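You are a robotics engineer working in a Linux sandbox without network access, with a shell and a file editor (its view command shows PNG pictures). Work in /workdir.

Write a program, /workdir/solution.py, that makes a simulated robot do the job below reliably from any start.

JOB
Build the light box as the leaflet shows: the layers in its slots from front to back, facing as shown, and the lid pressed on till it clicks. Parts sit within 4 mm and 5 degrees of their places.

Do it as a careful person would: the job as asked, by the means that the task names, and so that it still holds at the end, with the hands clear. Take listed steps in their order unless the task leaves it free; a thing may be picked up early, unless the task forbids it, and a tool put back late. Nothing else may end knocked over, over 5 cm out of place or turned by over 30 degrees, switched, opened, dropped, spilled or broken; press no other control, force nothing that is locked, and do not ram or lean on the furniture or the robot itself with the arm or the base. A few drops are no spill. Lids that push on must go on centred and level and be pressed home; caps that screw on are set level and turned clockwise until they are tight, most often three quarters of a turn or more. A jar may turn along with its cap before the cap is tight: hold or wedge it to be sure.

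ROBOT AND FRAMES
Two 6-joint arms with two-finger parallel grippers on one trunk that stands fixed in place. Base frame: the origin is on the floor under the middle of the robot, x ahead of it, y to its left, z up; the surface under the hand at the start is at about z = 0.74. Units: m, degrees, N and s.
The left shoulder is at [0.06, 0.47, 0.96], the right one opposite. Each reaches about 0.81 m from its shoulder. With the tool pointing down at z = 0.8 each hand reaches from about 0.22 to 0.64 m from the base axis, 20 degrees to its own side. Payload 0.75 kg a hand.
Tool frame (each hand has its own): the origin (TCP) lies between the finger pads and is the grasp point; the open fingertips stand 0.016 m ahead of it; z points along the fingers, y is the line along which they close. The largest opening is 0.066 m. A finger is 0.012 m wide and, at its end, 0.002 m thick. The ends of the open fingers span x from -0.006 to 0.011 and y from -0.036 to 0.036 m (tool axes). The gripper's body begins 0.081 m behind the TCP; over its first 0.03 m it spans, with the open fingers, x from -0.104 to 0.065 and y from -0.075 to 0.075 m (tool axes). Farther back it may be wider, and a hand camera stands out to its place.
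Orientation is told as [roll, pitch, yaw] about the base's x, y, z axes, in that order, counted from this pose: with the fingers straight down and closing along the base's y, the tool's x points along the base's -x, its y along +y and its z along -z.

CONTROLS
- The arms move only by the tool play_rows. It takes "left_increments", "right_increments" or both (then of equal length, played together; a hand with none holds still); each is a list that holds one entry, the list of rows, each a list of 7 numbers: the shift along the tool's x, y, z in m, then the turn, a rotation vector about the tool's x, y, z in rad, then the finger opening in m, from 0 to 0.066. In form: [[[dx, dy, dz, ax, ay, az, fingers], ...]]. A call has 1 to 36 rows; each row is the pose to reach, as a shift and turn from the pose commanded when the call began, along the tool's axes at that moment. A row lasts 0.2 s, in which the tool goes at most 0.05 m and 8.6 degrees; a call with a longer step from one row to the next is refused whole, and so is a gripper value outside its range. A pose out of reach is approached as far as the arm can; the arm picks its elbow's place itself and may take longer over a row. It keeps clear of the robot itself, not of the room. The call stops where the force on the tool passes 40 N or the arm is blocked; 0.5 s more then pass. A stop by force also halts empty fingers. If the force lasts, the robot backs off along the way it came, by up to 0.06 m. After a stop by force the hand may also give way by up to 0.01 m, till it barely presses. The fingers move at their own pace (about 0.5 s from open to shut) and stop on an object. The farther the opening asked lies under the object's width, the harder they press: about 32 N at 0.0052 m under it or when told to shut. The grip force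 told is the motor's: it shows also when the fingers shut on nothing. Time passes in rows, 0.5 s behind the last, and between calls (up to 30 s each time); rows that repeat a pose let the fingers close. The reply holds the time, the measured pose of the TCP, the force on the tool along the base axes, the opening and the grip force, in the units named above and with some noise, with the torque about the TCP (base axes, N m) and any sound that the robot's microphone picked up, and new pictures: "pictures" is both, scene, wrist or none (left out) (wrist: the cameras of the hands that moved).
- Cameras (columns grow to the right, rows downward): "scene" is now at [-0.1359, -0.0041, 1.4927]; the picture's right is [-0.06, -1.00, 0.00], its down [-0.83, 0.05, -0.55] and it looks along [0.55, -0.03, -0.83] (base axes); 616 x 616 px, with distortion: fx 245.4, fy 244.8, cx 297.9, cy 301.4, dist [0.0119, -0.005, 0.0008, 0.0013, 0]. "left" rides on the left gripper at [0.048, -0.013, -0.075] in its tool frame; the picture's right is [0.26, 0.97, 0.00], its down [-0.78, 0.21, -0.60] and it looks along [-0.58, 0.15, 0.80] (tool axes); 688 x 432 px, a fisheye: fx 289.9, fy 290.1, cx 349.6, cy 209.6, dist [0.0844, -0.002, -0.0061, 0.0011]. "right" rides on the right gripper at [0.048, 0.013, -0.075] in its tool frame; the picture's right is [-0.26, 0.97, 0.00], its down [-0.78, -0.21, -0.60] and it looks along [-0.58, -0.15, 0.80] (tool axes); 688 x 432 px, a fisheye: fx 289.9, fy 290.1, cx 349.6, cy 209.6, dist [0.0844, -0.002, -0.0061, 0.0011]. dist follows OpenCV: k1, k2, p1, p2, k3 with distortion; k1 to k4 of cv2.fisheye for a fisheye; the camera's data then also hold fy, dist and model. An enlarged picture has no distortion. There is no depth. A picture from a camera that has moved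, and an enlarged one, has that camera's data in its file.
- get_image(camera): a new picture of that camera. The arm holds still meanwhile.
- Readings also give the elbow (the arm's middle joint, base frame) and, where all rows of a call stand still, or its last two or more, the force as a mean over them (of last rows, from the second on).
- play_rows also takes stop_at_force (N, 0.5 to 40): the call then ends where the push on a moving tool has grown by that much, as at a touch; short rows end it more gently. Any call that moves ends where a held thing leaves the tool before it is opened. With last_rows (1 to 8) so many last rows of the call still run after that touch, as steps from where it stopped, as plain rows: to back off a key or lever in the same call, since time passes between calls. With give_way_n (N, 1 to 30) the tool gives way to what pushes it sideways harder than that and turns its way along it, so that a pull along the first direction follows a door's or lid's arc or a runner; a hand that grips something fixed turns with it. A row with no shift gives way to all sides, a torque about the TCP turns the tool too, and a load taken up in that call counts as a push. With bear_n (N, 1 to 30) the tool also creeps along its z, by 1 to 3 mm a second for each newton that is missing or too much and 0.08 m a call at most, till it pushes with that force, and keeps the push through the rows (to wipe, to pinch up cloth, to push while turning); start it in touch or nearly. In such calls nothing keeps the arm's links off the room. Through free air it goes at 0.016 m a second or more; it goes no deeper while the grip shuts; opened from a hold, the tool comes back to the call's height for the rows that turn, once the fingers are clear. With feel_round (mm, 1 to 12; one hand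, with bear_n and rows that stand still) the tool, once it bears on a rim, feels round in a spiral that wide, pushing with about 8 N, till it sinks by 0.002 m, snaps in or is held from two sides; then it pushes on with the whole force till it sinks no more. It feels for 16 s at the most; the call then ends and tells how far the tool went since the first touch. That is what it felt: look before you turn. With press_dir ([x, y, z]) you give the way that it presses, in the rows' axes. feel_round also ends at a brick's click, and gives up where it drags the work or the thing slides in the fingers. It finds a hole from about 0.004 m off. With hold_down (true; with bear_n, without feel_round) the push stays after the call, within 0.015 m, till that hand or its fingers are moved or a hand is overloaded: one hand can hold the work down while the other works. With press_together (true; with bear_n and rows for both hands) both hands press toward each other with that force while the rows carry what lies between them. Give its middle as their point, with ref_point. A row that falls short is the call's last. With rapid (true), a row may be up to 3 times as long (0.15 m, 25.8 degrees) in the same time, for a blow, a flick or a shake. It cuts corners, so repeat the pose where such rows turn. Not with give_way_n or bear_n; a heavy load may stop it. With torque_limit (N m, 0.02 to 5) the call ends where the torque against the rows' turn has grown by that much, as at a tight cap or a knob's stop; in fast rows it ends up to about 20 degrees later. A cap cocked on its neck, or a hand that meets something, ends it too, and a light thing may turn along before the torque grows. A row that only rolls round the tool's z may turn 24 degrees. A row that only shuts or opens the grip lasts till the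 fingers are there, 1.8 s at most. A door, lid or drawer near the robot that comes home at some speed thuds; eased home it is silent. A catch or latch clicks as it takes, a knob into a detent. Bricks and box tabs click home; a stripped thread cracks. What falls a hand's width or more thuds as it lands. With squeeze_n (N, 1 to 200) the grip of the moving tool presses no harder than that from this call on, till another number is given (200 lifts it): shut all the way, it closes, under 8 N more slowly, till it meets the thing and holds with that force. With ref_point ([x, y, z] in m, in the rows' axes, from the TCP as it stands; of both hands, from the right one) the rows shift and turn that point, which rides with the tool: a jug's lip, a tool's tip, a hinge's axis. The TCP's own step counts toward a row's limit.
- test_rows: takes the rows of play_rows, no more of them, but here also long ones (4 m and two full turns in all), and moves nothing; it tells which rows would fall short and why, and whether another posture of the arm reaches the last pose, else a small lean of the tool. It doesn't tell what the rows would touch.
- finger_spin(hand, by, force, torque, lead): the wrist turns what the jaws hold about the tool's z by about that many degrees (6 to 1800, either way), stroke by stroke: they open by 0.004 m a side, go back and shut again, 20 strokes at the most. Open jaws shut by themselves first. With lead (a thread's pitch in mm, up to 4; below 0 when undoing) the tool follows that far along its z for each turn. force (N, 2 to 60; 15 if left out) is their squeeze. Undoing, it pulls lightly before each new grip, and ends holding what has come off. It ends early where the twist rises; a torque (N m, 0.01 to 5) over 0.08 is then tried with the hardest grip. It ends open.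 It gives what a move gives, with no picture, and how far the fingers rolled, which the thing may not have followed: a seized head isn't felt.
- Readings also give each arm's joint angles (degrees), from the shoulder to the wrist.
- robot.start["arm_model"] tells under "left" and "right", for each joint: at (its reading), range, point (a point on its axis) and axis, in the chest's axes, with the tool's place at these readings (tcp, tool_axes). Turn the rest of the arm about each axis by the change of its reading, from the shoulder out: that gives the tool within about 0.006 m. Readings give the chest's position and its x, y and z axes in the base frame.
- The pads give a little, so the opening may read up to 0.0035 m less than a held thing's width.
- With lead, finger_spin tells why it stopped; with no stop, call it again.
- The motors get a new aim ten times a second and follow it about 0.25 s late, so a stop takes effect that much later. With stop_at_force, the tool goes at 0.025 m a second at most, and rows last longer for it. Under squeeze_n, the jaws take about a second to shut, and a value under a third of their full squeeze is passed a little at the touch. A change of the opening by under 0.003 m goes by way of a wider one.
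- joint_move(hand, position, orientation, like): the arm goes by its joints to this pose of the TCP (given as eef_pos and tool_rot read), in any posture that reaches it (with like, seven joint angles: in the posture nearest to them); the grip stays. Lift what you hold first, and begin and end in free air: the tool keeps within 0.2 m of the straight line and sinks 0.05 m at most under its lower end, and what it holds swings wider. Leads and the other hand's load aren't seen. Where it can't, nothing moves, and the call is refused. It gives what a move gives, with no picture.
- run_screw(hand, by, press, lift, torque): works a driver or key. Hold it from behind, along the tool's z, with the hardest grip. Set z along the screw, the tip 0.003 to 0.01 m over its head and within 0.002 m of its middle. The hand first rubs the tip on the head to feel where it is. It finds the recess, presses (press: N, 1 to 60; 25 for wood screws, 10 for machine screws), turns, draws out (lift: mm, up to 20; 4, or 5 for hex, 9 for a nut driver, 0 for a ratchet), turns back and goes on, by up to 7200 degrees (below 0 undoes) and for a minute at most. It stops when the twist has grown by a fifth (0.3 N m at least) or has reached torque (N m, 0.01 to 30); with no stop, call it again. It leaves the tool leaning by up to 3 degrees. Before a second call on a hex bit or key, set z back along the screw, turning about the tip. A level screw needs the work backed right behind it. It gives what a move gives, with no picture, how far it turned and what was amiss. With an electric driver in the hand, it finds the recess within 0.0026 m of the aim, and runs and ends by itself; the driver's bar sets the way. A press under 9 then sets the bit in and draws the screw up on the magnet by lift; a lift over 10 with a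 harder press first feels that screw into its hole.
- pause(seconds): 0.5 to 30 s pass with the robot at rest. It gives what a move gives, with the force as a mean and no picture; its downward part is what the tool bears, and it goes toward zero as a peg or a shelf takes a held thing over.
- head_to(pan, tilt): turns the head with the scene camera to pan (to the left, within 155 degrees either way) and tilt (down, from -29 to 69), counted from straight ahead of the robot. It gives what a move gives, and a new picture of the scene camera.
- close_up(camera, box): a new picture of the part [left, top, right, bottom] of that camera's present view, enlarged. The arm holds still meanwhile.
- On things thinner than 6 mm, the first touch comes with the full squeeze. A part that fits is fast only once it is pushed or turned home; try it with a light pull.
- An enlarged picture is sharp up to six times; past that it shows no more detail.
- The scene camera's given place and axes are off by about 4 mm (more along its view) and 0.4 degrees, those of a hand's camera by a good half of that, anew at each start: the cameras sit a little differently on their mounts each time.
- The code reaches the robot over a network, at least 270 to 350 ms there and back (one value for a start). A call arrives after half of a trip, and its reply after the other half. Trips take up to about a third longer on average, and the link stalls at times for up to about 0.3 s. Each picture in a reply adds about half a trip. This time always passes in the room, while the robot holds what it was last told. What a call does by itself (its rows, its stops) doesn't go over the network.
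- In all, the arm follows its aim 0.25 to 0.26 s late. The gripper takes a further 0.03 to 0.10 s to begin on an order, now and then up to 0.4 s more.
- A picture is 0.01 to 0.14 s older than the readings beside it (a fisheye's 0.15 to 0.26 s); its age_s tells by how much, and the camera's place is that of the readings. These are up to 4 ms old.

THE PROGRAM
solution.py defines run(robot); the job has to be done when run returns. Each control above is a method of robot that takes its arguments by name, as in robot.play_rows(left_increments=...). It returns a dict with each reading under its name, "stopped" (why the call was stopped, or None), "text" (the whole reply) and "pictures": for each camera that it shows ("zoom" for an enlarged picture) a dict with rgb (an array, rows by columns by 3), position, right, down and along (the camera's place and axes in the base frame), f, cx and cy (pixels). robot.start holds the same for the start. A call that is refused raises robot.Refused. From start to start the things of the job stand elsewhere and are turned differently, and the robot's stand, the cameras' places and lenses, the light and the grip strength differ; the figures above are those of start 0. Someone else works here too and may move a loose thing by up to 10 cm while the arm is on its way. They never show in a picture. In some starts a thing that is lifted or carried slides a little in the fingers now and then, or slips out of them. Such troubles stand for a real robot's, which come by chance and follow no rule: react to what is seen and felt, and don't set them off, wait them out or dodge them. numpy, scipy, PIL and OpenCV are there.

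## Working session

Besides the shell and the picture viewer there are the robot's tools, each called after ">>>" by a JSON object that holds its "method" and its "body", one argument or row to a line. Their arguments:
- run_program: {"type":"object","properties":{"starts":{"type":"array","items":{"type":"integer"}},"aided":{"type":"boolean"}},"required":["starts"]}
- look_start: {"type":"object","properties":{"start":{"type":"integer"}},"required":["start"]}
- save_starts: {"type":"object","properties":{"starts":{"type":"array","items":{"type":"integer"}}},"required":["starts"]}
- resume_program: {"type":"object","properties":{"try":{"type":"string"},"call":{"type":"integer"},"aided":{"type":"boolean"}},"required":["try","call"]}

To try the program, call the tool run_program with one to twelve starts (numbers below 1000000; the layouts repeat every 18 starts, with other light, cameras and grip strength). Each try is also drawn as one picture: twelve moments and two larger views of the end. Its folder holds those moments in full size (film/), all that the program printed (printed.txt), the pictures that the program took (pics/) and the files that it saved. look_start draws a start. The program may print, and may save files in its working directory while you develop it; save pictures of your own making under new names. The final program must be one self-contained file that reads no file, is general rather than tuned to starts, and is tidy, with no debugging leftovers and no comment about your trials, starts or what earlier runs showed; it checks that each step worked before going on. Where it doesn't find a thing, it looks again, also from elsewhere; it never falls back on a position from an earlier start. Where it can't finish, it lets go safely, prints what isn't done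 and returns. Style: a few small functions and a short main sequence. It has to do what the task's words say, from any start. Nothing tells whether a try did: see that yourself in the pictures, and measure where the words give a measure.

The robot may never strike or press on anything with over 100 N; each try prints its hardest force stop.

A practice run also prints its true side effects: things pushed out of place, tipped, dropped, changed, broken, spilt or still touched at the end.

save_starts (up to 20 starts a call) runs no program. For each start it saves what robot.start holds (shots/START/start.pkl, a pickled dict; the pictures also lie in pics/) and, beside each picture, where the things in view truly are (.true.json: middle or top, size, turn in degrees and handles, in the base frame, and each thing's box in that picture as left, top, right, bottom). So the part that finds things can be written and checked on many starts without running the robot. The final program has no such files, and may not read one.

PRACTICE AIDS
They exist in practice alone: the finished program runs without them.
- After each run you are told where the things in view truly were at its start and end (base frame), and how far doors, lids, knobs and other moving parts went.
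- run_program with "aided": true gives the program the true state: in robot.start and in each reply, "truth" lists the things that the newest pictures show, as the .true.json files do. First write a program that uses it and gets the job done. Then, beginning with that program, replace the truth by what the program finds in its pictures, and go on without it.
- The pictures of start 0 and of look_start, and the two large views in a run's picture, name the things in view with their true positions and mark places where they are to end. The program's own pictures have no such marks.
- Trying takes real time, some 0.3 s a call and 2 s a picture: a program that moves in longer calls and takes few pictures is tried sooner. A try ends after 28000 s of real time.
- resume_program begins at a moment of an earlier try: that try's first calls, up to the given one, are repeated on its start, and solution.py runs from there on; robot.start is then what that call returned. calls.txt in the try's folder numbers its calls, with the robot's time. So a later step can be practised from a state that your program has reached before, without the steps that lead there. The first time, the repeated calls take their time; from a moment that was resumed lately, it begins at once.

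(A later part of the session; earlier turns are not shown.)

View /workdir/runs/002_start1/pics/000_scene.png

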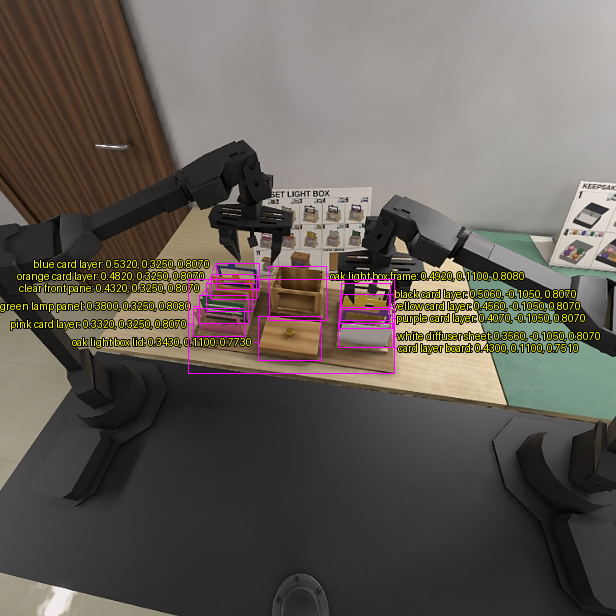

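View /workdir/runs/002_start1/pics/000_left.png

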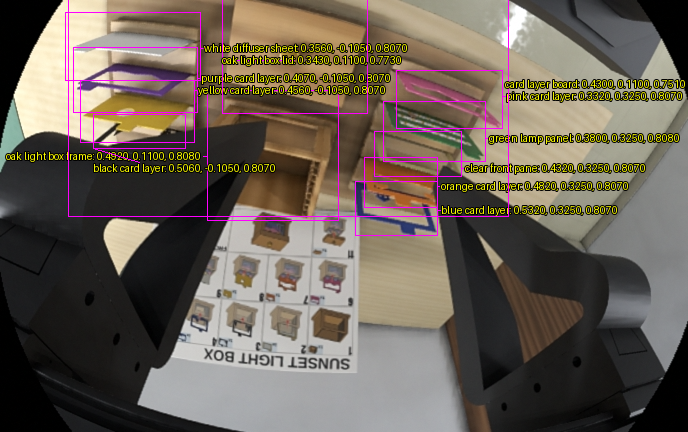

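```bash
cd /workdir; python3 -c "
import json,pickle
for s in range(18):
    t={}
    for c in ['left','right','scene']:
        for x in json.load(open(f'shots/{s}/pics/000_{c}.true.json'))['things']: t[x['name']]=x
    d=pickle.load(open(f'shots/{s}/start.pkl','rb'))
    print('START',s,d['left_eef_pos'],d['right_eef_pos'],d['head pan, tilt'],d['pictures']['scene']['position'],d['chest position'], d['pictures']['scene']['f'], d['pictures']['left']['f'])
    for n,x in sorted(t.items(),key=lambda kv:(round(kv[1]['centre'][1]-t['card layer board']['centre'][1],1),kv[1]['centre'][0])): print('   ',n.ljust(24),x['centre'],x['size'],x['yaw'],x['tilt'],x['foot_top_z'],[k for k in x if k not in ('name','centre','size','yaw','tilt','foot_top_z','box')])
"
cat > solution.py <<'E'
import numpy as np
from PIL import Image
def run(robot):
    s=robot.start
    robot.joint_move(hand='left',position=[0.25,0.42,1.1],orientation=[0,0,0])
    robot.joint_move(hand='right',position=[0.25,-0.42,1.1],orientation=[0,0,0])
    r=robot.head_to(pan=-2,tilt=38)
    print(r['text'])
    p=r['pictures']['scene']
    def px(P):
        d=np.array(P)-p['position']
        return p['cx']+p['f']*d@p['right']/(d@p['along']),p['cy']+p['f']*d@p['down']/(d@p['along'])
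    def cu(P,h):
        u,v=px(P)
        r=robot.close_up(camera='scene',box=[int(u-h),int(v-h),int(u+h),int(v+h)])
        z=r['pictures']['zoom']
        print({k:(v if k!='rgb' else v.shape) for k,v in z.items()})
    cu([0.753,-0.036,0.873],64)
    cu([0.753,0.07,0.873],36)
    cu([0.753,-0.14,0.873],36)
    cu([0.43,-0.038,0.78],110)
    cu([0.546,-0.027,0.808],40)
    cu([0.426,0.177,0.8],50)
    cu([0.426,-0.25,0.8],50)
    cu([0.331,-0.034,0.773],45)
E
```

```text
START 0 [0.3458, 0.0709, 0.9903] [0.3604, -0.2119, 1.045] [-3.3, 56.5] [-0.1359 -0.0041  1.4927] [-0.0001, 0.0, 0.9601] 245.4 289.9
    white diffuser sheet     [0.362, -0.255, 0.807] [0.138, 0.002, 0.119] -88.0 1 [0.748, 0.867] []
    purple card layer        [0.412, -0.253, 0.807] [0.138, 0.002, 0.119] -88.0 2 [0.748, 0.867] []
    yellow card layer        [0.462, -0.252, 0.807] [0.138, 0.002, 0.119] -88.0 1 [0.748, 0.867] []
    black card layer         [0.512, -0.251, 0.807] [0.138, 0.002, 0.119] -88.0 1 [0.748, 0.867] []
    oak light box lid        [0.331, -0.034, 0.773] [0.172, 0.116, 0.05] -79.0 0 [0.748, 0.798] []
    card layer board         [0.43, -0.038, 0.751] [0.62, 0.3, 0.022] -88.0 0 [0.74, 0.762] []
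    oak light box frame      [0.546, -0.027, 0.808] [0.18, 0.12, 0.12] -100.0 0 [0.748, 0.868] []
    light box leaflet        [0.753, -0.036, 0.873] [0.42, 0.193, 0.265] -92.0 0 [0.74, 1.005] []
    pink card layer          [0.326, 0.175, 0.807] [0.138, 0.002, 0.119] -88.0 2 [0.748, 0.867] []
    green lamp panel         [0.375, 0.176, 0.808] [0.138, 0.004, 0.119] -88.0 1 [0.748, 0.867] []
    clear front pane         [0.426, 0.177, 0.807] [0.138, 0.002, 0.119] -88.0 1 [0.748, 0.867] []
    orange card layer        [0.476, 0.179, 0.807] [0.138, 0.002, 0.119] -88.0 2 [0.748, 0.867] []
    blue card layer          [0.526, 0.18, 0.807] [0.138, 0.002, 0.119] -88.0 2 [0.748, 0.867] []
START 1 [0.3093, 0.1734, 1.1076] [0.2772, -0.0795, 1.0577] [9.1, 49.8] [-0.13    0.0124  1.5014] [0.0, 0.0001, 0.9599] 284.4 289.9
    white diffuser sheet     [0.356, -0.105, 0.807] [0.138, 0.002, 0.119] -90.0 1 [0.748, 0.867] []
    purple card layer        [0.407, -0.105, 0.807] [0.138, 0.002, 0.119] -90.0 2 [0.748, 0.867] []
    yellow card layer        [0.456, -0.105, 0.807] [0.138, 0.002, 0.119] -90.0 1 [0.748, 0.867] []
    black card layer         [0.506, -0.105, 0.807] [0.138, 0.002, 0.119] -90.0 1 [0.748, 0.867] []
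    oak light box lid        [0.343, 0.11, 0.773] [0.172, 0.116, 0.05] -90.0 0 [0.748, 0.798] []
    card layer board         [0.43, 0.11, 0.751] [0.62, 0.3, 0.022] -90.0 0 [0.74, 0.762] []
    oak light box frame      [0.492, 0.11, 0.808] [0.18, 0.12, 0.12] -90.0 0 [0.748, 0.868] []
    pink card layer          [0.332, 0.325, 0.807] [0.138, 0.002, 0.119] -90.0 2 [0.748, 0.867] []
    green lamp panel         [0.38, 0.325, 0.808] [0.138, 0.004, 0.119] -90.0 1 [0.748, 0.867] []
    clear front pane         [0.432, 0.325, 0.807] [0.138, 0.002, 0.119] -90.0 1 [0.748, 0.867] []
    orange card layer        [0.482, 0.325, 0.807] [0.138, 0.002, 0.119] -90.0 2 [0.748, 0.867] []
    blue card layer          [0.532, 0.325, 0.807] [0.138, 0.002, 0.119] -90.0 2 [0.748, 0.867] []
START 2 [0.3179, 0.1561, 1.0571] [0.3375, -0.1007, 0.9901] [13.0, 56.4] [-0.1375  0.016   1.4929] [0.0, 0.0001, 0.9599] 255.4 289.9
    white diffuser sheet     [0.356, -0.105, 0.807] [0.138, 0.002, 0.119] -90.0 1 [0.748, 0.867] []
    purple card layer        [0.407, -0.105, 0.807] [0.138, 0.002, 0.119] -90.0 2 [0.748, 0.867] []
    yellow card layer        [0.456, -0.105, 0.807] [0.138, 0.002, 0.119] -90.0 1 [0.748, 0.867] []
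    black card layer         [0.506, -0.105, 0.807] [0.138, 0.002, 0.119] -90.0 1 [0.748, 0.867] []
    oak light box lid        [0.343, 0.11, 0.773] [0.172, 0.116, 0.05] -90.0 0 [0.748, 0.798] []
    card layer board         [0.43, 0.11, 0.751] [0.62, 0.3, 0.022] -90.0 0 [0.74, 0.762] []
    oak light box frame      [0.544, 0.096, 0.808] [0.18, 0.12, 0.12] -68.0 0 [0.748, 0.868] []
    pink card layer          [0.332, 0.325, 0.807] [0.138, 0.002, 0.119] -90.0 2 [0.748, 0.867] []
    green lamp panel         [0.38, 0.325, 0.808] [0.138, 0.004, 0.119] -90.0 1 [0.748, 0.867] []
    clear front pane         [0.431, 0.325, 0.807] [0.138, 0.002, 0.119] -90.0 1 [0.748, 0.867] []
    orange card layer        [0.482, 0.325, 0.807] [0.138, 0.002, 0.119] -90.0 2 [0.748, 0.867] []
    blue card layer          [0.532, 0.325, 0.807] [0.138, 0.002, 0.119] -90.0 2 [0.748, 0.867] []
START 3 [0.3726, 0.6534, 1.0416] [0.3396, -0.2441, 1.0799] [2.2, 53.7] [-0.1328  0.0028  1.4963] [-0.0, -0.0001, 0.96] 244.7 289.9
    white diffuser sheet     [0.357, -0.255, 0.807] [0.138, 0.002, 0.119] -90.0 1 [0.748, 0.867] []
    purple card layer        [0.407, -0.255, 0.807] [0.138, 0.002, 0.119] -90.0 2 [0.748, 0.867] []
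    yellow card layer        [0.457, -0.255, 0.807] [0.138, 0.002, 0.119] -90.0 1 [0.748, 0.867] []
    black card layer         [0.507, -0.255, 0.807] [0.138, 0.002, 0.119] -90.0 1 [0.748, 0.867] []
    oak light box lid        [0.343, -0.04, 0.773] [0.172, 0.116, 0.05] -90.0 0 [0.748, 0.798] []
    card layer board         [0.43, -0.04, 0.751] [0.62, 0.3, 0.022] -90.0 0 [0.74, 0.762] []
    oak light box frame      [0.52, -0.028, 0.808] [0.18, 0.12, 0.12] -131.0 0 [0.748, 0.868] []
    pink card layer          [0.332, 0.175, 0.807] [0.138, 0.002, 0.119] -90.0 2 [0.748, 0.867] []
    green lamp panel         [0.38, 0.175, 0.808] [0.138, 0.004, 0.119] -90.0 1 [0.748, 0.867] []
    clear front pane         [0.431, 0.175, 0.807] [0.138, 0.002, 0.119] -90.0 1 [0.748, 0.867] []
    orange card layer        [0.482, 0.175, 0.807] [0.138, 0.002, 0.119] -90.0 2 [0.748, 0.867] []
    blue card layer          [0.532, 0.175, 0.807] [0.138, 0.002, 0.119] -90.0 2 [0.748, 0.867] []
START 4 [0.3421, 0.0891, 0.9904] [0.3431, -0.2391, 1.0925] [-8.4, 52.4] [-0.1323 -0.0109  1.498 ] [-0.0, -0.0001, 0.96] 257.1 289.9
    white diffuser sheet     [0.356, -0.255, 0.807] [0.138, 0.002, 0.119] -90.0 1 [0.748, 0.867] []
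    purple card layer        [0.407, -0.255, 0.807] [0.138, 0.002, 0.119] -90.0 2 [0.748, 0.867] []
    yellow card layer        [0.456, -0.255, 0.807] [0.138, 0.002, 0.119] -90.0 1 [0.748, 0.867] []
    black card layer         [0.506, -0.255, 0.807] [0.138, 0.002, 0.119] -90.0 1 [0.748, 0.867] []
    oak light box lid        [0.352, -0.052, 0.773] [0.172, 0.116, 0.05] 125.0 0 [0.748, 0.798] []
    card layer board         [0.43, -0.04, 0.751] [0.62, 0.3, 0.022] -90.0 0 [0.74, 0.762] []
    oak light box frame      [0.537, -0.035, 0.808] [0.18, 0.12, 0.12] 96.0 0 [0.748, 0.868] []
    pink card layer          [0.332, 0.175, 0.807] [0.138, 0.002, 0.119] -90.0 2 [0.748, 0.867] []
    green lamp panel         [0.38, 0.175, 0.808] [0.138, 0.004, 0.119] -90.0 1 [0.748, 0.867] []
    clear front pane         [0.431, 0.175, 0.807] [0.138, 0.002, 0.119] -90.0 1 [0.748, 0.867] []
    orange card layer        [0.482, 0.175, 0.807] [0.138, 0.002, 0.119] -90.0 2 [0.748, 0.867] []
    blue card layer          [0.532, 0.175, 0.807] [0.138, 0.002, 0.119] -90.0 2 [0.748, 0.867] []
START 5 [0.337, 0.1065, 1.0162] [0.3312, -0.1212, 0.9911] [6.6, 46.3] [-0.1264  0.0093  1.5063] [-0.0001, 0.0001, 0.9599] 285.0 289.9
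    white diffuser sheet     [0.411, -0.155, 0.807] [0.138, 0.002, 0.119] -90.0 1 [0.748, 0.867] []
    purple card layer        [0.462, -0.155, 0.807] [0.138, 0.002, 0.119] -90.0 2 [0.748, 0.867] []
    yellow card layer        [0.511, -0.155, 0.807] [0.138, 0.002, 0.119] -90.0 1 [0.748, 0.867] []
    black card layer         [0.561, -0.155, 0.807] [0.138, 0.002, 0.119] -90.0 1 [0.748, 0.867] []
    oak light box lid        [0.406, 0.054, 0.773] [0.172, 0.116, 0.05] -152.0 0 [0.748, 0.798] []
    card layer board         [0.484, 0.06, 0.751] [0.62, 0.3, 0.022] -90.0 0 [0.74, 0.762] []
    oak light box frame      [0.593, 0.062, 0.808] [0.18, 0.12, 0.12] -92.0 0 [0.748, 0.868] []
    pink card layer          [0.386, 0.274, 0.807] [0.138, 0.002, 0.119] -90.0 2 [0.748, 0.867] []
    green lamp panel         [0.434, 0.275, 0.808] [0.138, 0.004, 0.119] -90.0 1 [0.748, 0.867] []
    clear front pane         [0.485, 0.275, 0.807] [0.138, 0.002, 0.119] -90.0 1 [0.748, 0.867] []
    orange card layer        [0.536, 0.275, 0.807] [0.138, 0.002, 0.119] -90.0 2 [0.748, 0.867] []
    blue card layer          [0.586, 0.275, 0.807] [0.138, 0.002, 0.119] -90.0 2 [0.748, 0.867] []
START 6 [0.3337, 0.1171, 1.0447] [0.2678, -0.1086, 1.0654] [-1.4, 45.9] [-0.1256 -0.0021  1.507 ] [-0.0001, 0.0, 0.9599] 273.9 289.9
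    white diffuser sheet     [0.356, -0.155, 0.807] [0.138, 0.002, 0.119] -90.0 1 [0.748, 0.867] []
    purple card layer        [0.407, -0.155, 0.807] [0.138, 0.002, 0.119] -90.0 2 [0.748, 0.867] []
    yellow card layer        [0.456, -0.155, 0.807] [0.138, 0.002, 0.119] -90.0 1 [0.748, 0.867] []
    black card layer         [0.506, -0.155, 0.807] [0.138, 0.002, 0.119] -90.0 1 [0.748, 0.867] []
    oak light box lid        [0.343, 0.06, 0.773] [0.172, 0.116, 0.05] -90.0 0 [0.748, 0.798] []
    card layer board         [0.43, 0.06, 0.751] [0.62, 0.3, 0.022] -90.0 0 [0.74, 0.762] []
    oak light box frame      [0.492, 0.06, 0.808] [0.18, 0.12, 0.12] -90.0 0 [0.748, 0.868] []
    light box leaflet        [0.723, 0.169, 0.873] [0.42, 0.193, 0.265] -84.0 0 [0.74, 1.005] []
    pink card layer          [0.332, 0.275, 0.807] [0.138, 0.002, 0.119] -90.0 2 [0.748, 0.867] []
    green lamp panel         [0.38, 0.275, 0.808] [0.138, 0.004, 0.119] -90.0 1 [0.748, 0.867] []
    clear front pane         [0.432, 0.275, 0.807] [0.138, 0.002, 0.119] -90.0 1 [0.748, 0.867] []
    orange card layer        [0.482, 0.275, 0.807] [0.138, 0.002, 0.119] -90.0 2 [0.748, 0.867] []
    blue card layer          [0.532, 0.275, 0.807] [0.138, 0.002, 0.119] -90.0 2 [0.748, 0.867] []
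START 7 [0.326, 0.7167, 1.0475] [0.3287, -0.1281, 1.0251] [10.8, 50.4] [-0.1309  0.0144  1.5006] [0.0001, 0.0, 0.96] 254.1 289.9
    white diffuser sheet     [0.406, -0.155, 0.807] [0.138, 0.002, 0.119] -90.0 1 [0.748, 0.867] []
    purple card layer        [0.457, -0.155, 0.807] [0.138, 0.002, 0.119] -90.0 2 [0.748, 0.867] []
    yellow card layer        [0.506, -0.155, 0.807] [0.138, 0.002, 0.119] -90.0 1 [0.748, 0.867] []
    black card layer         [0.556, -0.155, 0.807] [0.138, 0.002, 0.119] -90.0 1 [0.748, 0.867] []
    oak light box lid        [0.393, 0.06, 0.773] [0.172, 0.116, 0.05] -90.0 0 [0.748, 0.798] []
    card layer board         [0.48, 0.06, 0.751] [0.62, 0.3, 0.022] -90.0 0 [0.74, 0.762] []
    oak light box frame      [0.572, 0.066, 0.808] [0.18, 0.12, 0.12] 97.0 0 [0.748, 0.868] []
    pink card layer          [0.382, 0.275, 0.807] [0.138, 0.002, 0.119] -90.0 2 [0.748, 0.867] []
    green lamp panel         [0.43, 0.275, 0.808] [0.138, 0.004, 0.119] -90.0 1 [0.748, 0.867] []
    clear front pane         [0.481, 0.275, 0.807] [0.138, 0.002, 0.119] -90.0 1 [0.748, 0.867] []
    orange card layer        [0.532, 0.275, 0.807] [0.138, 0.002, 0.119] -90.0 2 [0.748, 0.867] []
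    blue card layer          [0.582, 0.275, 0.807] [0.138, 0.002, 0.119] -90.0 2 [0.748, 0.867] []
START 8 [0.3637, 0.2054, 1.0354] [0.3389, -0.096, 0.9888] [15.6, 55.7] [-0.1376  0.0194  1.4937] [0.0001, -0.0002, 0.9599] 251.8 289.9
    white diffuser sheet     [0.406, -0.055, 0.807] [0.138, 0.002, 0.119] -90.0 1 [0.748, 0.867] []
    purple card layer        [0.457, -0.055, 0.807] [0.138, 0.002, 0.119] -90.0 2 [0.748, 0.867] []
    yellow card layer        [0.506, -0.055, 0.807] [0.138, 0.002, 0.119] -90.0 1 [0.748, 0.867] []
    black card layer         [0.556, -0.055, 0.807] [0.138, 0.002, 0.119] -90.0 1 [0.748, 0.867] []
    oak light box lid        [0.393, 0.16, 0.773] [0.172, 0.116, 0.05] -90.0 0 [0.748, 0.798] []
    card layer board         [0.48, 0.16, 0.751] [0.62, 0.3, 0.022] -90.0 0 [0.74, 0.762] []
    oak light box frame      [0.542, 0.16, 0.808] [0.18, 0.12, 0.12] -90.0 0 [0.748, 0.868] []
    pink card layer          [0.382, 0.375, 0.807] [0.138, 0.002, 0.119] -90.0 2 [0.748, 0.867] []
    green lamp panel         [0.43, 0.375, 0.808] [0.138, 0.004, 0.119] -90.0 1 [0.748, 0.867] []
    clear front pane         [0.482, 0.375, 0.807] [0.138, 0.002, 0.119] -90.0 1 [0.748, 0.867] []
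    orange card layer        [0.532, 0.375, 0.807] [0.138, 0.002, 0.119] -90.0 2 [0.748, 0.867] []
    blue card layer          [0.582, 0.375, 0.807] [0.138, 0.002, 0.119] -90.0 2 [0.748, 0.867] []
START 9 [0.3233, 0.1434, 1.0453] [0.3233, -0.1417, 1.0497] [3.5, 47.8] [-0.1273  0.0049  1.5042] [0.0, -0.0, 0.96] 320.8 289.9
    white diffuser sheet     [0.356, -0.155, 0.807] [0.138, 0.002, 0.119] -90.0 1 [0.748, 0.867] []
    purple card layer        [0.407, -0.155, 0.807] [0.138, 0.002, 0.119] -90.0 2 [0.748, 0.867] []
    yellow card layer        [0.456, -0.155, 0.807] [0.138, 0.002, 0.119] -90.0 1 [0.748, 0.867] []
    black card layer         [0.506, -0.155, 0.807] [0.138, 0.002, 0.119] -90.0 1 [0.748, 0.867] []
    oak light box lid        [0.343, 0.06, 0.773] [0.172, 0.116, 0.05] -90.0 0 [0.748, 0.798] []
    card layer board         [0.43, 0.06, 0.751] [0.62, 0.3, 0.022] -90.0 0 [0.74, 0.762] []
    oak light box frame      [0.492, 0.06, 0.808] [0.18, 0.12, 0.12] -90.0 0 [0.748, 0.868] []
    pink card layer          [0.332, 0.275, 0.807] [0.138, 0.002, 0.119] -90.0 2 [0.748, 0.867] []
    green lamp panel         [0.38, 0.275, 0.808] [0.138, 0.004, 0.119] -90.0 1 [0.748, 0.867] []
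    clear front pane         [0.432, 0.275, 0.807] [0.138, 0.002, 0.119] -90.0 1 [0.748, 0.867] []
    orange card layer        [0.482, 0.275, 0.807] [0.138, 0.002, 0.119] -90.0 2 [0.748, 0.867] []
    blue card layer          [0.532, 0.275, 0.807] [0.138, 0.002, 0.119] -90.0 2 [0.748, 0.867] []
START 10 [0.2786, 0.0811, 1.0683] [0.3233, -0.1425, 1.0241] [2.6, 48.3] [-0.1277  0.0037  1.5036] [-0.0001, 0.0001, 0.96] 255.8 289.9
    white diffuser sheet     [0.356, -0.155, 0.807] [0.138, 0.002, 0.119] -90.0 1 [0.748, 0.867] []
    purple card layer        [0.407, -0.155, 0.807] [0.138, 0.002, 0.119] -90.0 2 [0.748, 0.867] []
    yellow card layer        [0.456, -0.155, 0.807] [0.138, 0.002, 0.119] -90.0 1 [0.748, 0.867] []
    black card layer         [0.506, -0.155, 0.807] [0.138, 0.002, 0.119] -90.0 1 [0.748, 0.867] []
    oak light box frame      [0.52, 0.001, 0.808] [0.18, 0.12, 0.12] -10.0 0 [0.748, 0.868] []
    oak light box lid        [0.343, 0.06, 0.773] [0.172, 0.116, 0.05] -90.0 0 [0.748, 0.798] []
    card layer board         [0.43, 0.06, 0.751] [0.62, 0.3, 0.022] -90.0 0 [0.74, 0.762] []
    pink card layer          [0.332, 0.275, 0.807] [0.138, 0.002, 0.119] -90.0 2 [0.748, 0.867] []
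    green lamp panel         [0.38, 0.275, 0.808] [0.138, 0.004, 0.119] -90.0 1 [0.748, 0.867] []
    clear front pane         [0.431, 0.275, 0.807] [0.138, 0.002, 0.119] -90.0 1 [0.748, 0.867] []
    orange card layer        [0.482, 0.275, 0.807] [0.138, 0.002, 0.119] -90.0 2 [0.748, 0.867] []
    blue card layer          [0.532, 0.275, 0.807] [0.138, 0.002, 0.119] -90.0 2 [0.748, 0.867] []
START 11 [0.3615, 0.2105, 1.0275] [0.2701, -0.1026, 1.0677] [20.1, 50.5] [-0.1344  0.0265  1.5005] [0.0, -0.0001, 0.96] 247.0 289.9
    white diffuser sheet     [0.406, -0.105, 0.807] [0.138, 0.002, 0.119] -90.0 1 [0.748, 0.867] []
    purple card layer        [0.457, -0.105, 0.807] [0.138, 0.002, 0.119] -90.0 2 [0.748, 0.867] []
    yellow card layer        [0.506, -0.105, 0.807] [0.138, 0.002, 0.119] -90.0 1 [0.748, 0.867] []
    black card layer         [0.556, -0.105, 0.807] [0.138, 0.002, 0.119] -90.0 1 [0.748, 0.867] []
    oak light box lid        [0.393, 0.11, 0.773] [0.172, 0.116, 0.05] -90.0 0 [0.748, 0.798] []
    card layer board         [0.48, 0.11, 0.751] [0.62, 0.3, 0.022] -90.0 0 [0.74, 0.762] []
    oak light box frame      [0.542, 0.11, 0.808] [0.18, 0.12, 0.12] -90.0 0 [0.748, 0.868] []
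    pink card layer          [0.382, 0.325, 0.807] [0.138, 0.002, 0.119] -90.0 2 [0.748, 0.867] []
    green lamp panel         [0.43, 0.325, 0.808] [0.138, 0.004, 0.119] -90.0 1 [0.748, 0.867] []
    clear front pane         [0.482, 0.325, 0.807] [0.138, 0.002, 0.119] -90.0 1 [0.748, 0.867] []
    orange card layer        [0.532, 0.325, 0.807] [0.138, 0.002, 0.119] -90.0 2 [0.748, 0.867] []
    blue card layer          [0.582, 0.325, 0.807] [0.138, 0.002, 0.119] -90.0 2 [0.748, 0.867] []
START 12 [0.3315, 0.123, 1.0308] [0.3319, -0.1191, 1.014] [-4.5, 44.5] [-0.1246 -0.0065  1.5088] [0.0001, 0.0, 0.9601] 244.8 289.9
    white diffuser sheet     [0.357, -0.155, 0.807] [0.138, 0.002, 0.119] -90.0 1 [0.748, 0.867] []
    purple card layer        [0.407, -0.155, 0.807] [0.138, 0.002, 0.119] -90.0 2 [0.748, 0.867] []
    yellow card layer        [0.456, -0.155, 0.807] [0.138, 0.002, 0.119] -90.0 1 [0.748, 0.867] []
    black card layer         [0.506, -0.155, 0.807] [0.138, 0.002, 0.119] -90.0 1 [0.748, 0.867] []
    oak light box lid        [0.343, 0.06, 0.773] [0.172, 0.116, 0.05] -90.0 0 [0.748, 0.798] []
    card layer board         [0.43, 0.06, 0.751] [0.62, 0.3, 0.022] -90.0 0 [0.74, 0.762] []
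    oak light box frame      [0.524, 0.083, 0.808] [0.18, 0.12, 0.12] 1.0 0 [0.748, 0.868] []
    pink card layer          [0.332, 0.275, 0.807] [0.138, 0.002, 0.119] -90.0 2 [0.748, 0.867] []
    green lamp panel         [0.38, 0.275, 0.808] [0.138, 0.004, 0.119] -90.0 1 [0.748, 0.867] []
    clear front pane         [0.431, 0.275, 0.807] [0.138, 0.002, 0.119] -90.0 1 [0.748, 0.867] []
    orange card layer        [0.482, 0.275, 0.807] [0.138, 0.002, 0.119] -90.0 2 [0.748, 0.867] []
    blue card layer          [0.532, 0.275, 0.807] [0.138, 0.002, 0.119] -90.0 2 [0.748, 0.867] []
START 13 [0.3185, 0.1542, 1.0204] [0.324, -0.1405, 1.0257] [9.1, 48.8] [-0.129   0.0124  1.5029] [0.0, 0.0001, 0.9601] 277.6 289.9
    white diffuser sheet     [0.356, -0.155, 0.807] [0.138, 0.002, 0.119] -90.0 1 [0.748, 0.867] []
    purple card layer        [0.407, -0.155, 0.807] [0.138, 0.002, 0.119] -90.0 2 [0.748, 0.867] []
    yellow card layer        [0.456, -0.155, 0.807] [0.138, 0.002, 0.119] -90.0 1 [0.748, 0.867] []
    black card layer         [0.506, -0.155, 0.807] [0.138, 0.002, 0.119] -90.0 1 [0.748, 0.867] []
    oak light box lid        [0.343, 0.06, 0.773] [0.172, 0.116, 0.05] -90.0 0 [0.748, 0.798] []
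    card layer board         [0.43, 0.06, 0.751] [0.62, 0.3, 0.022] -90.0 0 [0.74, 0.762] []
    oak light box frame      [0.527, 0.049, 0.808] [0.18, 0.12, 0.12] 131.0 0 [0.748, 0.868] []
    pink card layer          [0.332, 0.275, 0.807] [0.138, 0.002, 0.119] -90.0 2 [0.748, 0.867] []
    green lamp panel         [0.38, 0.275, 0.808] [0.138, 0.004, 0.119] -90.0 1 [0.748, 0.867] []
    clear front pane         [0.431, 0.275, 0.807] [0.138, 0.002, 0.119] -90.0 1 [0.748, 0.867] []
    orange card layer        [0.482, 0.275, 0.807] [0.138, 0.002, 0.119] -90.0 2 [0.748, 0.867] []
    blue card layer          [0.532, 0.275, 0.807] [0.138, 0.002, 0.119] -90.0 2 [0.748, 0.867] []
START 14 [0.3493, 0.2307, 1.0535] [0.2819, -0.0586, 1.0419] [19.6, 53.8] [-0.1372  0.0248  1.4961] [0.0, -0.0002, 0.96] 313.5 289.9
    white diffuser sheet     [0.4, -0.052, 0.807] [0.138, 0.002, 0.119] -91.0 1 [0.748, 0.867] []
    purple card layer        [0.451, -0.053, 0.807] [0.138, 0.002, 0.119] -91.0 2 [0.748, 0.867] []
    yellow card layer        [0.5, -0.054, 0.807] [0.138, 0.002, 0.119] -91.0 1 [0.748, 0.867] []
    black card layer         [0.55, -0.055, 0.807] [0.138, 0.002, 0.119] -91.0 1 [0.748, 0.867] []
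    oak light box lid        [0.39, 0.163, 0.773] [0.172, 0.116, 0.05] -91.0 0 [0.748, 0.798] []
    card layer board         [0.477, 0.162, 0.751] [0.62, 0.3, 0.022] -91.0 0 [0.74, 0.762] []
    oak light box frame      [0.576, 0.21, 0.808] [0.18, 0.12, 0.12] -179.0 0 [0.748, 0.868] []
    pink card layer          [0.383, 0.378, 0.807] [0.138, 0.002, 0.119] -91.0 2 [0.748, 0.867] []
    green lamp panel         [0.431, 0.377, 0.808] [0.138, 0.004, 0.119] -91.0 1 [0.748, 0.867] []
    clear front pane         [0.482, 0.377, 0.807] [0.138, 0.002, 0.119] -91.0 1 [0.748, 0.867] []
    orange card layer        [0.533, 0.376, 0.807] [0.138, 0.002, 0.119] -91.0 2 [0.748, 0.867] []
    blue card layer          [0.583, 0.375, 0.807] [0.138, 0.002, 0.119] -91.0 2 [0.748, 0.867] []
START 15 [0.334, 0.1142, 0.9896] [0.3251, -0.1369, 0.9906] [6.9, 59.9] [-0.1401  0.0081  1.4886] [-0.0001, 0.0, 0.9601] 276.0 289.9
    white diffuser sheet     [0.357, -0.155, 0.807] [0.138, 0.002, 0.119] -90.0 1 [0.748, 0.867] []
    purple card layer        [0.407, -0.155, 0.807] [0.138, 0.002, 0.119] -90.0 2 [0.748, 0.867] []
    yellow card layer        [0.457, -0.155, 0.807] [0.138, 0.002, 0.119] -90.0 1 [0.748, 0.867] []
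    black card layer         [0.506, -0.155, 0.807] [0.138, 0.002, 0.119] -90.0 1 [0.748, 0.867] []
    light box leaflet        [0.729, -0.025, 0.873] [0.42, 0.193, 0.265] -85.0 0 [0.74, 1.005] []
    oak light box lid        [0.343, 0.06, 0.773] [0.172, 0.116, 0.05] -90.0 0 [0.748, 0.798] []
    card layer board         [0.43, 0.06, 0.751] [0.62, 0.3, 0.022] -90.0 0 [0.74, 0.762] []
    oak light box frame      [0.492, 0.06, 0.808] [0.18, 0.12, 0.12] -90.0 0 [0.748, 0.868] []
    pink card layer          [0.332, 0.275, 0.807] [0.138, 0.002, 0.119] -90.0 2 [0.748, 0.867] []
    green lamp panel         [0.38, 0.275, 0.808] [0.138, 0.004, 0.119] -90.0 1 [0.748, 0.867] []
    clear front pane         [0.431, 0.275, 0.807] [0.138, 0.002, 0.119] -90.0 1 [0.748, 0.867] []
    orange card layer        [0.482, 0.275, 0.807] [0.138, 0.002, 0.119] -90.0 2 [0.748, 0.867] []
    blue card layer          [0.532, 0.275, 0.807] [0.138, 0.002, 0.119] -90.0 2 [0.748, 0.867] []
START 16 [0.3258, 0.7152, 1.0041] [0.3194, -0.1504, 1.0137] [1.9, 56.2] [-0.1355  0.0024  1.493 ] [0.0001, 0.0001, 0.9599] 307.0 289.9
    white diffuser sheet     [0.406, -0.155, 0.807] [0.138, 0.002, 0.119] -90.0 1 [0.748, 0.867] []
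    purple card layer        [0.457, -0.155, 0.807] [0.138, 0.002, 0.119] -90.0 2 [0.748, 0.867] []
    yellow card layer        [0.506, -0.155, 0.807] [0.138, 0.002, 0.119] -90.0 1 [0.748, 0.867] []
    black card layer         [0.556, -0.155, 0.807] [0.138, 0.002, 0.119] -90.0 1 [0.748, 0.867] []
    oak light box lid        [0.393, 0.06, 0.773] [0.172, 0.116, 0.05] -90.0 0 [0.748, 0.798] []
    card layer board         [0.48, 0.06, 0.751] [0.62, 0.3, 0.022] -90.0 0 [0.74, 0.762] []
    oak light box frame      [0.542, 0.06, 0.808] [0.18, 0.12, 0.12] -90.0 0 [0.748, 0.868] []
    pink card layer          [0.382, 0.275, 0.807] [0.138, 0.002, 0.119] -90.0 2 [0.748, 0.867] []
    green lamp panel         [0.43, 0.275, 0.808] [0.138, 0.004, 0.119] -90.0 1 [0.748, 0.867] []
    clear front pane         [0.482, 0.275, 0.807] [0.138, 0.002, 0.119] -90.0 1 [0.748, 0.867] []
    orange card layer        [0.532, 0.275, 0.807] [0.138, 0.002, 0.119] -90.0 2 [0.748, 0.867] []
    blue card layer          [0.582, 0.275, 0.807] [0.138, 0.002, 0.119] -90.0 2 [0.748, 0.867] []
START 17 [0.3624, 0.209, 1.0373] [0.2698, -0.1027, 1.0746] [8.8, 57.0] [-0.1372  0.0107  1.492 ] [0.0002, 0.0001, 0.96] 272.2 289.9
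    white diffuser sheet     [0.406, -0.105, 0.807] [0.138, 0.002, 0.119] -90.0 1 [0.748, 0.867] []
    purple card layer        [0.457, -0.105, 0.807] [0.138, 0.002, 0.119] -90.0 2 [0.748, 0.867] []
    yellow card layer        [0.506, -0.105, 0.807] [0.138, 0.002, 0.119] -90.0 1 [0.748, 0.867] []
    black card layer         [0.556, -0.105, 0.807] [0.138, 0.002, 0.119] -90.0 1 [0.748, 0.867] []
    oak light box lid        [0.393, 0.11, 0.773] [0.172, 0.116, 0.05] -90.0 0 [0.748, 0.798] []
    card layer board         [0.48, 0.11, 0.751] [0.62, 0.3, 0.022] -90.0 0 [0.74, 0.762] []
    oak light box frame      [0.562, 0.097, 0.808] [0.18, 0.12, 0.12] -70.0 0 [0.748, 0.868] []
    pink card layer          [0.382, 0.325, 0.807] [0.138, 0.002, 0.119] -90.0 2 [0.748, 0.867] []
    green lamp panel         [0.43, 0.325, 0.808] [0.138, 0.004, 0.119] -90.0 1 [0.748, 0.867] []
    clear front pane         [0.481, 0.325, 0.807] [0.138, 0.002, 0.119] -90.0 1 [0.748, 0.867] []
    orange card layer        [0.532, 0.325, 0.807] [0.138, 0.002, 0.119] -90.0 2 [0.748, 0.867] []
    blue card layer          [0.582, 0.325, 0.807] [0.138, 0.002, 0.119] -90.0 2 [0.748, 0.867] []
```

>>> {"method": "run_program", "body": {
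  "starts": [0],
  "aided": true
}}

```text
start 0: the program ran to its end; ended at 10 s after 11 calls; force stops 0; side effects: none; picture: runs/003_start0/film.png
truly, at the start (base frame, m): oak light box frame middle [0.546, -0.027, 0.808], turned -100.0 degrees; clear front pane middle [0.426, 0.177, 0.807], turned -88.0 degrees; black card layer middle [0.512, -0.251, 0.807], turned -88.0 degrees; blue card layer middle [0.526, 0.18, 0.807], turned -88.0 degrees; purple card layer middle [0.412, -0.253, 0.807], turned -88.0 degrees; pink card layer middle [0.326, 0.175, 0.807], turned -88.0 degrees; orange card layer middle [0.476, 0.179, 0.807], turned -88.0 degrees; yellow card layer middle [0.462, -0.252, 0.807], turned -88.0 degrees; white diffuser sheet middle [0.362, -0.255, 0.807], turned -88.0 degrees; green lamp panel middle [0.375, 0.176, 0.808], turned -88.0 degrees; oak light box lid middle [0.331, -0.034, 0.773], turned -79.0 degrees; card layer board middle [0.43, -0.038, 0.751], turned -88.0 degrees; light box leaflet middle [0.753, -0.036, 0.873], turned -92.0 degrees
truly, at the end (base frame, m): oak light box frame middle [0.546, -0.027, 0.808], turned -100.0 degrees; clear front pane middle [0.426, 0.177, 0.807], turned -88.0 degrees; black card layer middle [0.512, -0.251, 0.807], turned -88.0 degrees; blue card layer middle [0.526, 0.18, 0.807], turned -88.0 degrees; purple card layer middle [0.412, -0.253, 0.807], turned -88.0 degrees; pink card layer middle [0.326, 0.175, 0.807], turned -88.0 degrees; orange card layer middle [0.476, 0.179, 0.807], turned -88.0 degrees; yellow card layer middle [0.462, -0.252, 0.807], turned -88.0 degrees; white diffuser sheet middle [0.362, -0.255, 0.807], turned -88.0 degrees; green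 lamp panel middle [0.375, 0.176, 0.808], turned -88.0 degrees; oak light box lid middle [0.331, -0.034, 0.773], turned -79.0 degrees
pos: [0.2507, -0.4189, 1.0967]
right_tool_rot: [-0.1, 0.5, 0.2]
right_contact_force: [3.3, 1.5, 3.2]
right_torque: [-0.01, -0.09, -0.08]
right_gripper_width: 0.0661
right_grip_force: 0.1
right_joint angles: [14.9, -29.8, 0.0, 110.9, 0.1, 99.4, 14.7]
right_elbow: [-0.0325, -0.4936, 1.2483]
chest position: [-0.0001, 0.0, 0.9601]
chest axes: [[1.0, 0.0, 0.0], [0.0, 1.0, 0.0], [0.0, 0.0, 1.0]]
head pan, tilt: [-1.9, 38.1]
{'position': array([-0.1198, -0.0029,  1.5185]), 'right': array([-0.0337, -0.9994,  0.    ]), 'down': array([-0.6164,  0.0208, -0.7871]), 'along': array([ 0.7867, -0.0266, -0.6168]), 'f': 1178.9, 'cx': 307.7, 'cy': 343.8, 'age_s': 0.029, 'rgb': (616, 616, 3)}
{'position': array([-0.1198, -0.0029,  1.5185]), 'right': array([-0.0337, -0.9994,  0.    ]), 'down': array([-0.6164,  0.0208, -0.7871]), 'along': array([ 0.7867, -0.0266, -0.6168]), 'f': 2092.0, 'cx': 512.0, 'cy': 371.3, 'age_s': 0.028, 'rgb': (616, 616, 3)}
{'position': array([-0.1198, -0.0029,  1.5185]), 'right': array([-0.0337, -0.9994,  0.    ]), 'down': array([-0.6164,  0.0208, -0.7871]), 'along': array([ 0.7867, -0.0266, -0.6168]), 'f': 2094.4, 'cx': 102.6, 'cy': 379.6, 'age_s': 0.047, 'rgb': (616, 616, 3)}
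{'position': array([-0.1198, -0.0029,  1.5185]), 'right': array([-0.0337, -0.9994,  0.    ]), 'down': array([-0.6164,  0.0208, -0.7871]), 'along': array([ 0.7867, -0.0266, -0.6168]), 'f': 688.7, 'cx': 297.0, 'cy': 122.1, 'age_s': 0.023, 'rgb': (616, 616, 3)}
{'position': array([-0.1198, -0.0029,  1.5185]), 'right': array([-0.0337, -0.9994,  0.    ]), 'down': array([-0.6164,  0.0208, -0.7871]), 'along': array([ 0.7867, -0.0266, -0.6168]), 'f': 1887.0, 'cx': 307.3, 'cy': 18.8, 'age_s': 0.051, 'rgb': (616, 616, 3)}
{'position': array([-0.1198, -0.0029,  1.5185]), 'right': array([-0.0337, -0.9994,  0.    ]), 'down': array([-0.6164,  0.0208, -0.7871]), 'along': array([ 0.7867, -0.0266, -0.6168]), 'f': 1512.4, 'cx': 658.6, 'cy': -96.1, 'age_s': 0.04, 'rgb': (616, 616, 3)}
{'position': array([-0.1198, -0.0029,  1.5185]), 'right': array([-0.0337, -0.9994,  0.    ]), 'down': array([-0.6164,  0.0208, -0.7871]), 'along': array([ 0.7867, -0.0266, -0.6168]), 'f': 1512.4, 'cx': -79.2, 'cy': -71.4, 'age_s': 0.036, 'rgb': (616, 616, 3)}
{'position': array([-0.1198, -0.0029,  1.5185]), 'right': array([-0.0337, -0.9994,  0.    ]), 'down': array([-0.6164,  0.0208, -0.7871]), 'along': array([ 0.7867, -0.0266, -0.6168]), 'f': 1683.0, 'cx': 280.1, 'cy': -326.3, 'age_s': 0.025, 'rgb': (616, 616, 3)}
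```

```bash
cd /workdir; ls -R runs/003_start0; cat runs/003_start0/calls.txt
```

```text
runs/003_start0:
calls.txt
film
film.png
pics
printed.txt
solution.py

runs/003_start0/film:
00_0s.png
01_0s.png
02_0s.png
03_5s.png
04_5s.png
05_5s.png
06_5s.png
07_5s.png
08_5s.png
09_10s.png
10_10s.png
11_10s.png

runs/003_start0/pics:
000_left.json
000_left.png
000_right.json
000_right.png
000_scene.json
000_scene.png
003_scene.json
003_scene.png
004_zoom.json
004_zoom.png
005_zoom.json
005_zoom.png
006_zoom.json
006_zoom.png
007_zoom.json
007_zoom.png
008_zoom.json
008_zoom.png
009_zoom.json
009_zoom.png
010_zoom.json
010_zoom.png
011_zoom.json
011_zoom.png
1 2.0 s joint_move
2 3.8 s joint_move
3 5.5 s head_to
4 6.1 s close_up
5 6.6 s close_up
6 7.1 s close_up
7 7.7 s close_up
8 8.2 s close_up
9 8.8 s close_up
10 9.3 s close_up
11 9.8 s close_up
```

View /workdir/runs/003_start0/film.png

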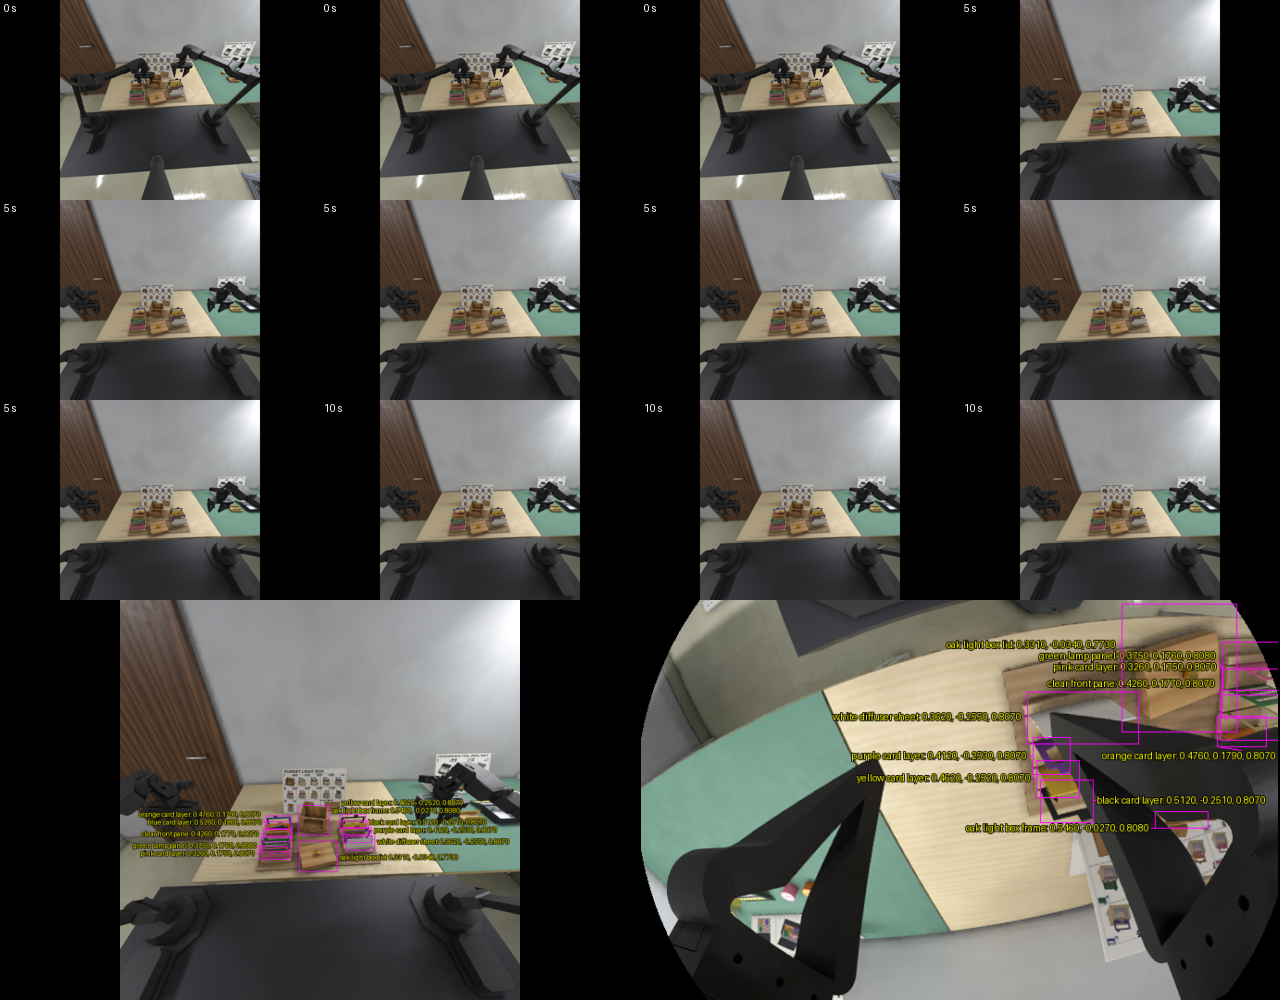

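View /workdir/runs/003_start0/pics/005_zoom.png

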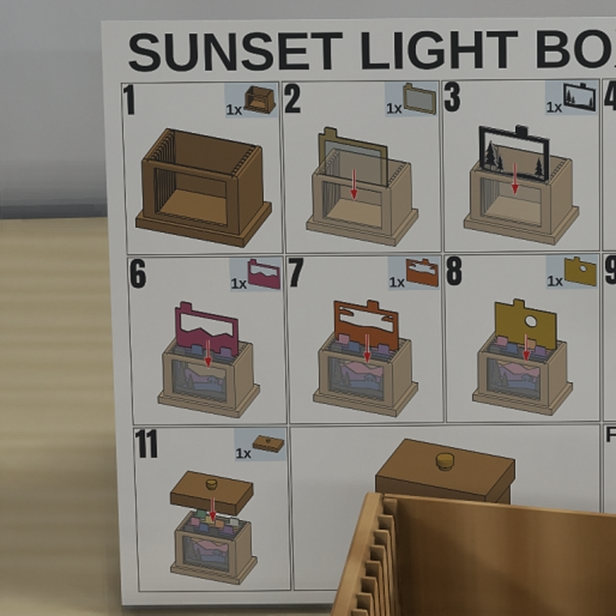

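View /workdir/runs/003_start0/pics/006_zoom.png

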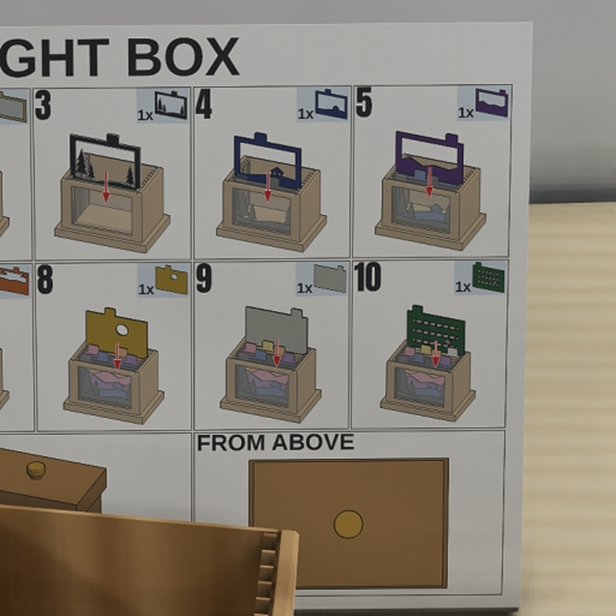

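View /workdir/runs/003_start0/pics/007_zoom.png

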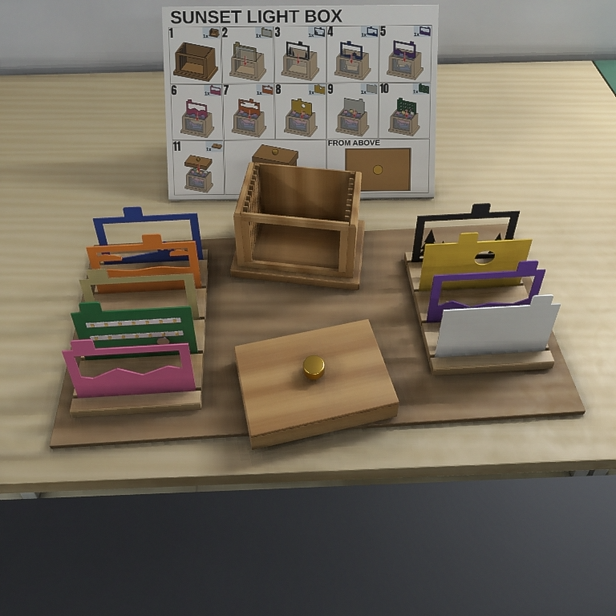

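```bash
cd /workdir; mkdir -p tmp; cat > mont.py <<'E'
import sys, cv2, numpy as np
def mont(ims, cols, out, scale=1.0):
    ims=[cv2.imread(i) if isinstance(i,str) else i for i in ims]
    ims=[cv2.resize(i,None,fx=scale,fy=scale,interpolation=cv2.INTER_AREA if scale<1 else cv2.INTER_CUBIC) for i in ims]
    h=max(i.shape[0] for i in ims); w=max(i.shape[1] for i in ims)
    rows=-(-len(ims)//cols)
    M=np.zeros((rows*h,cols*w,3),np.uint8)
    for k,i in enumerate(ims):
        if i.ndim==2: i=np.dstack([i]*3)
        M[k//cols*h:k//cols*h+i.shape[0],k%cols*w:k%cols*w+i.shape[1]]=i
    cv2.imwrite(out,M)
if __name__=='__main__':
    mont(sys.argv[4:],int(sys.argv[2]),sys.argv[1],float(sys.argv[3]))
E
python3 mont.py tmp/m.png 2 1 runs/003_start0/pics/0{08,09,10,11}_zoom.png
```

```text
(no output)
```

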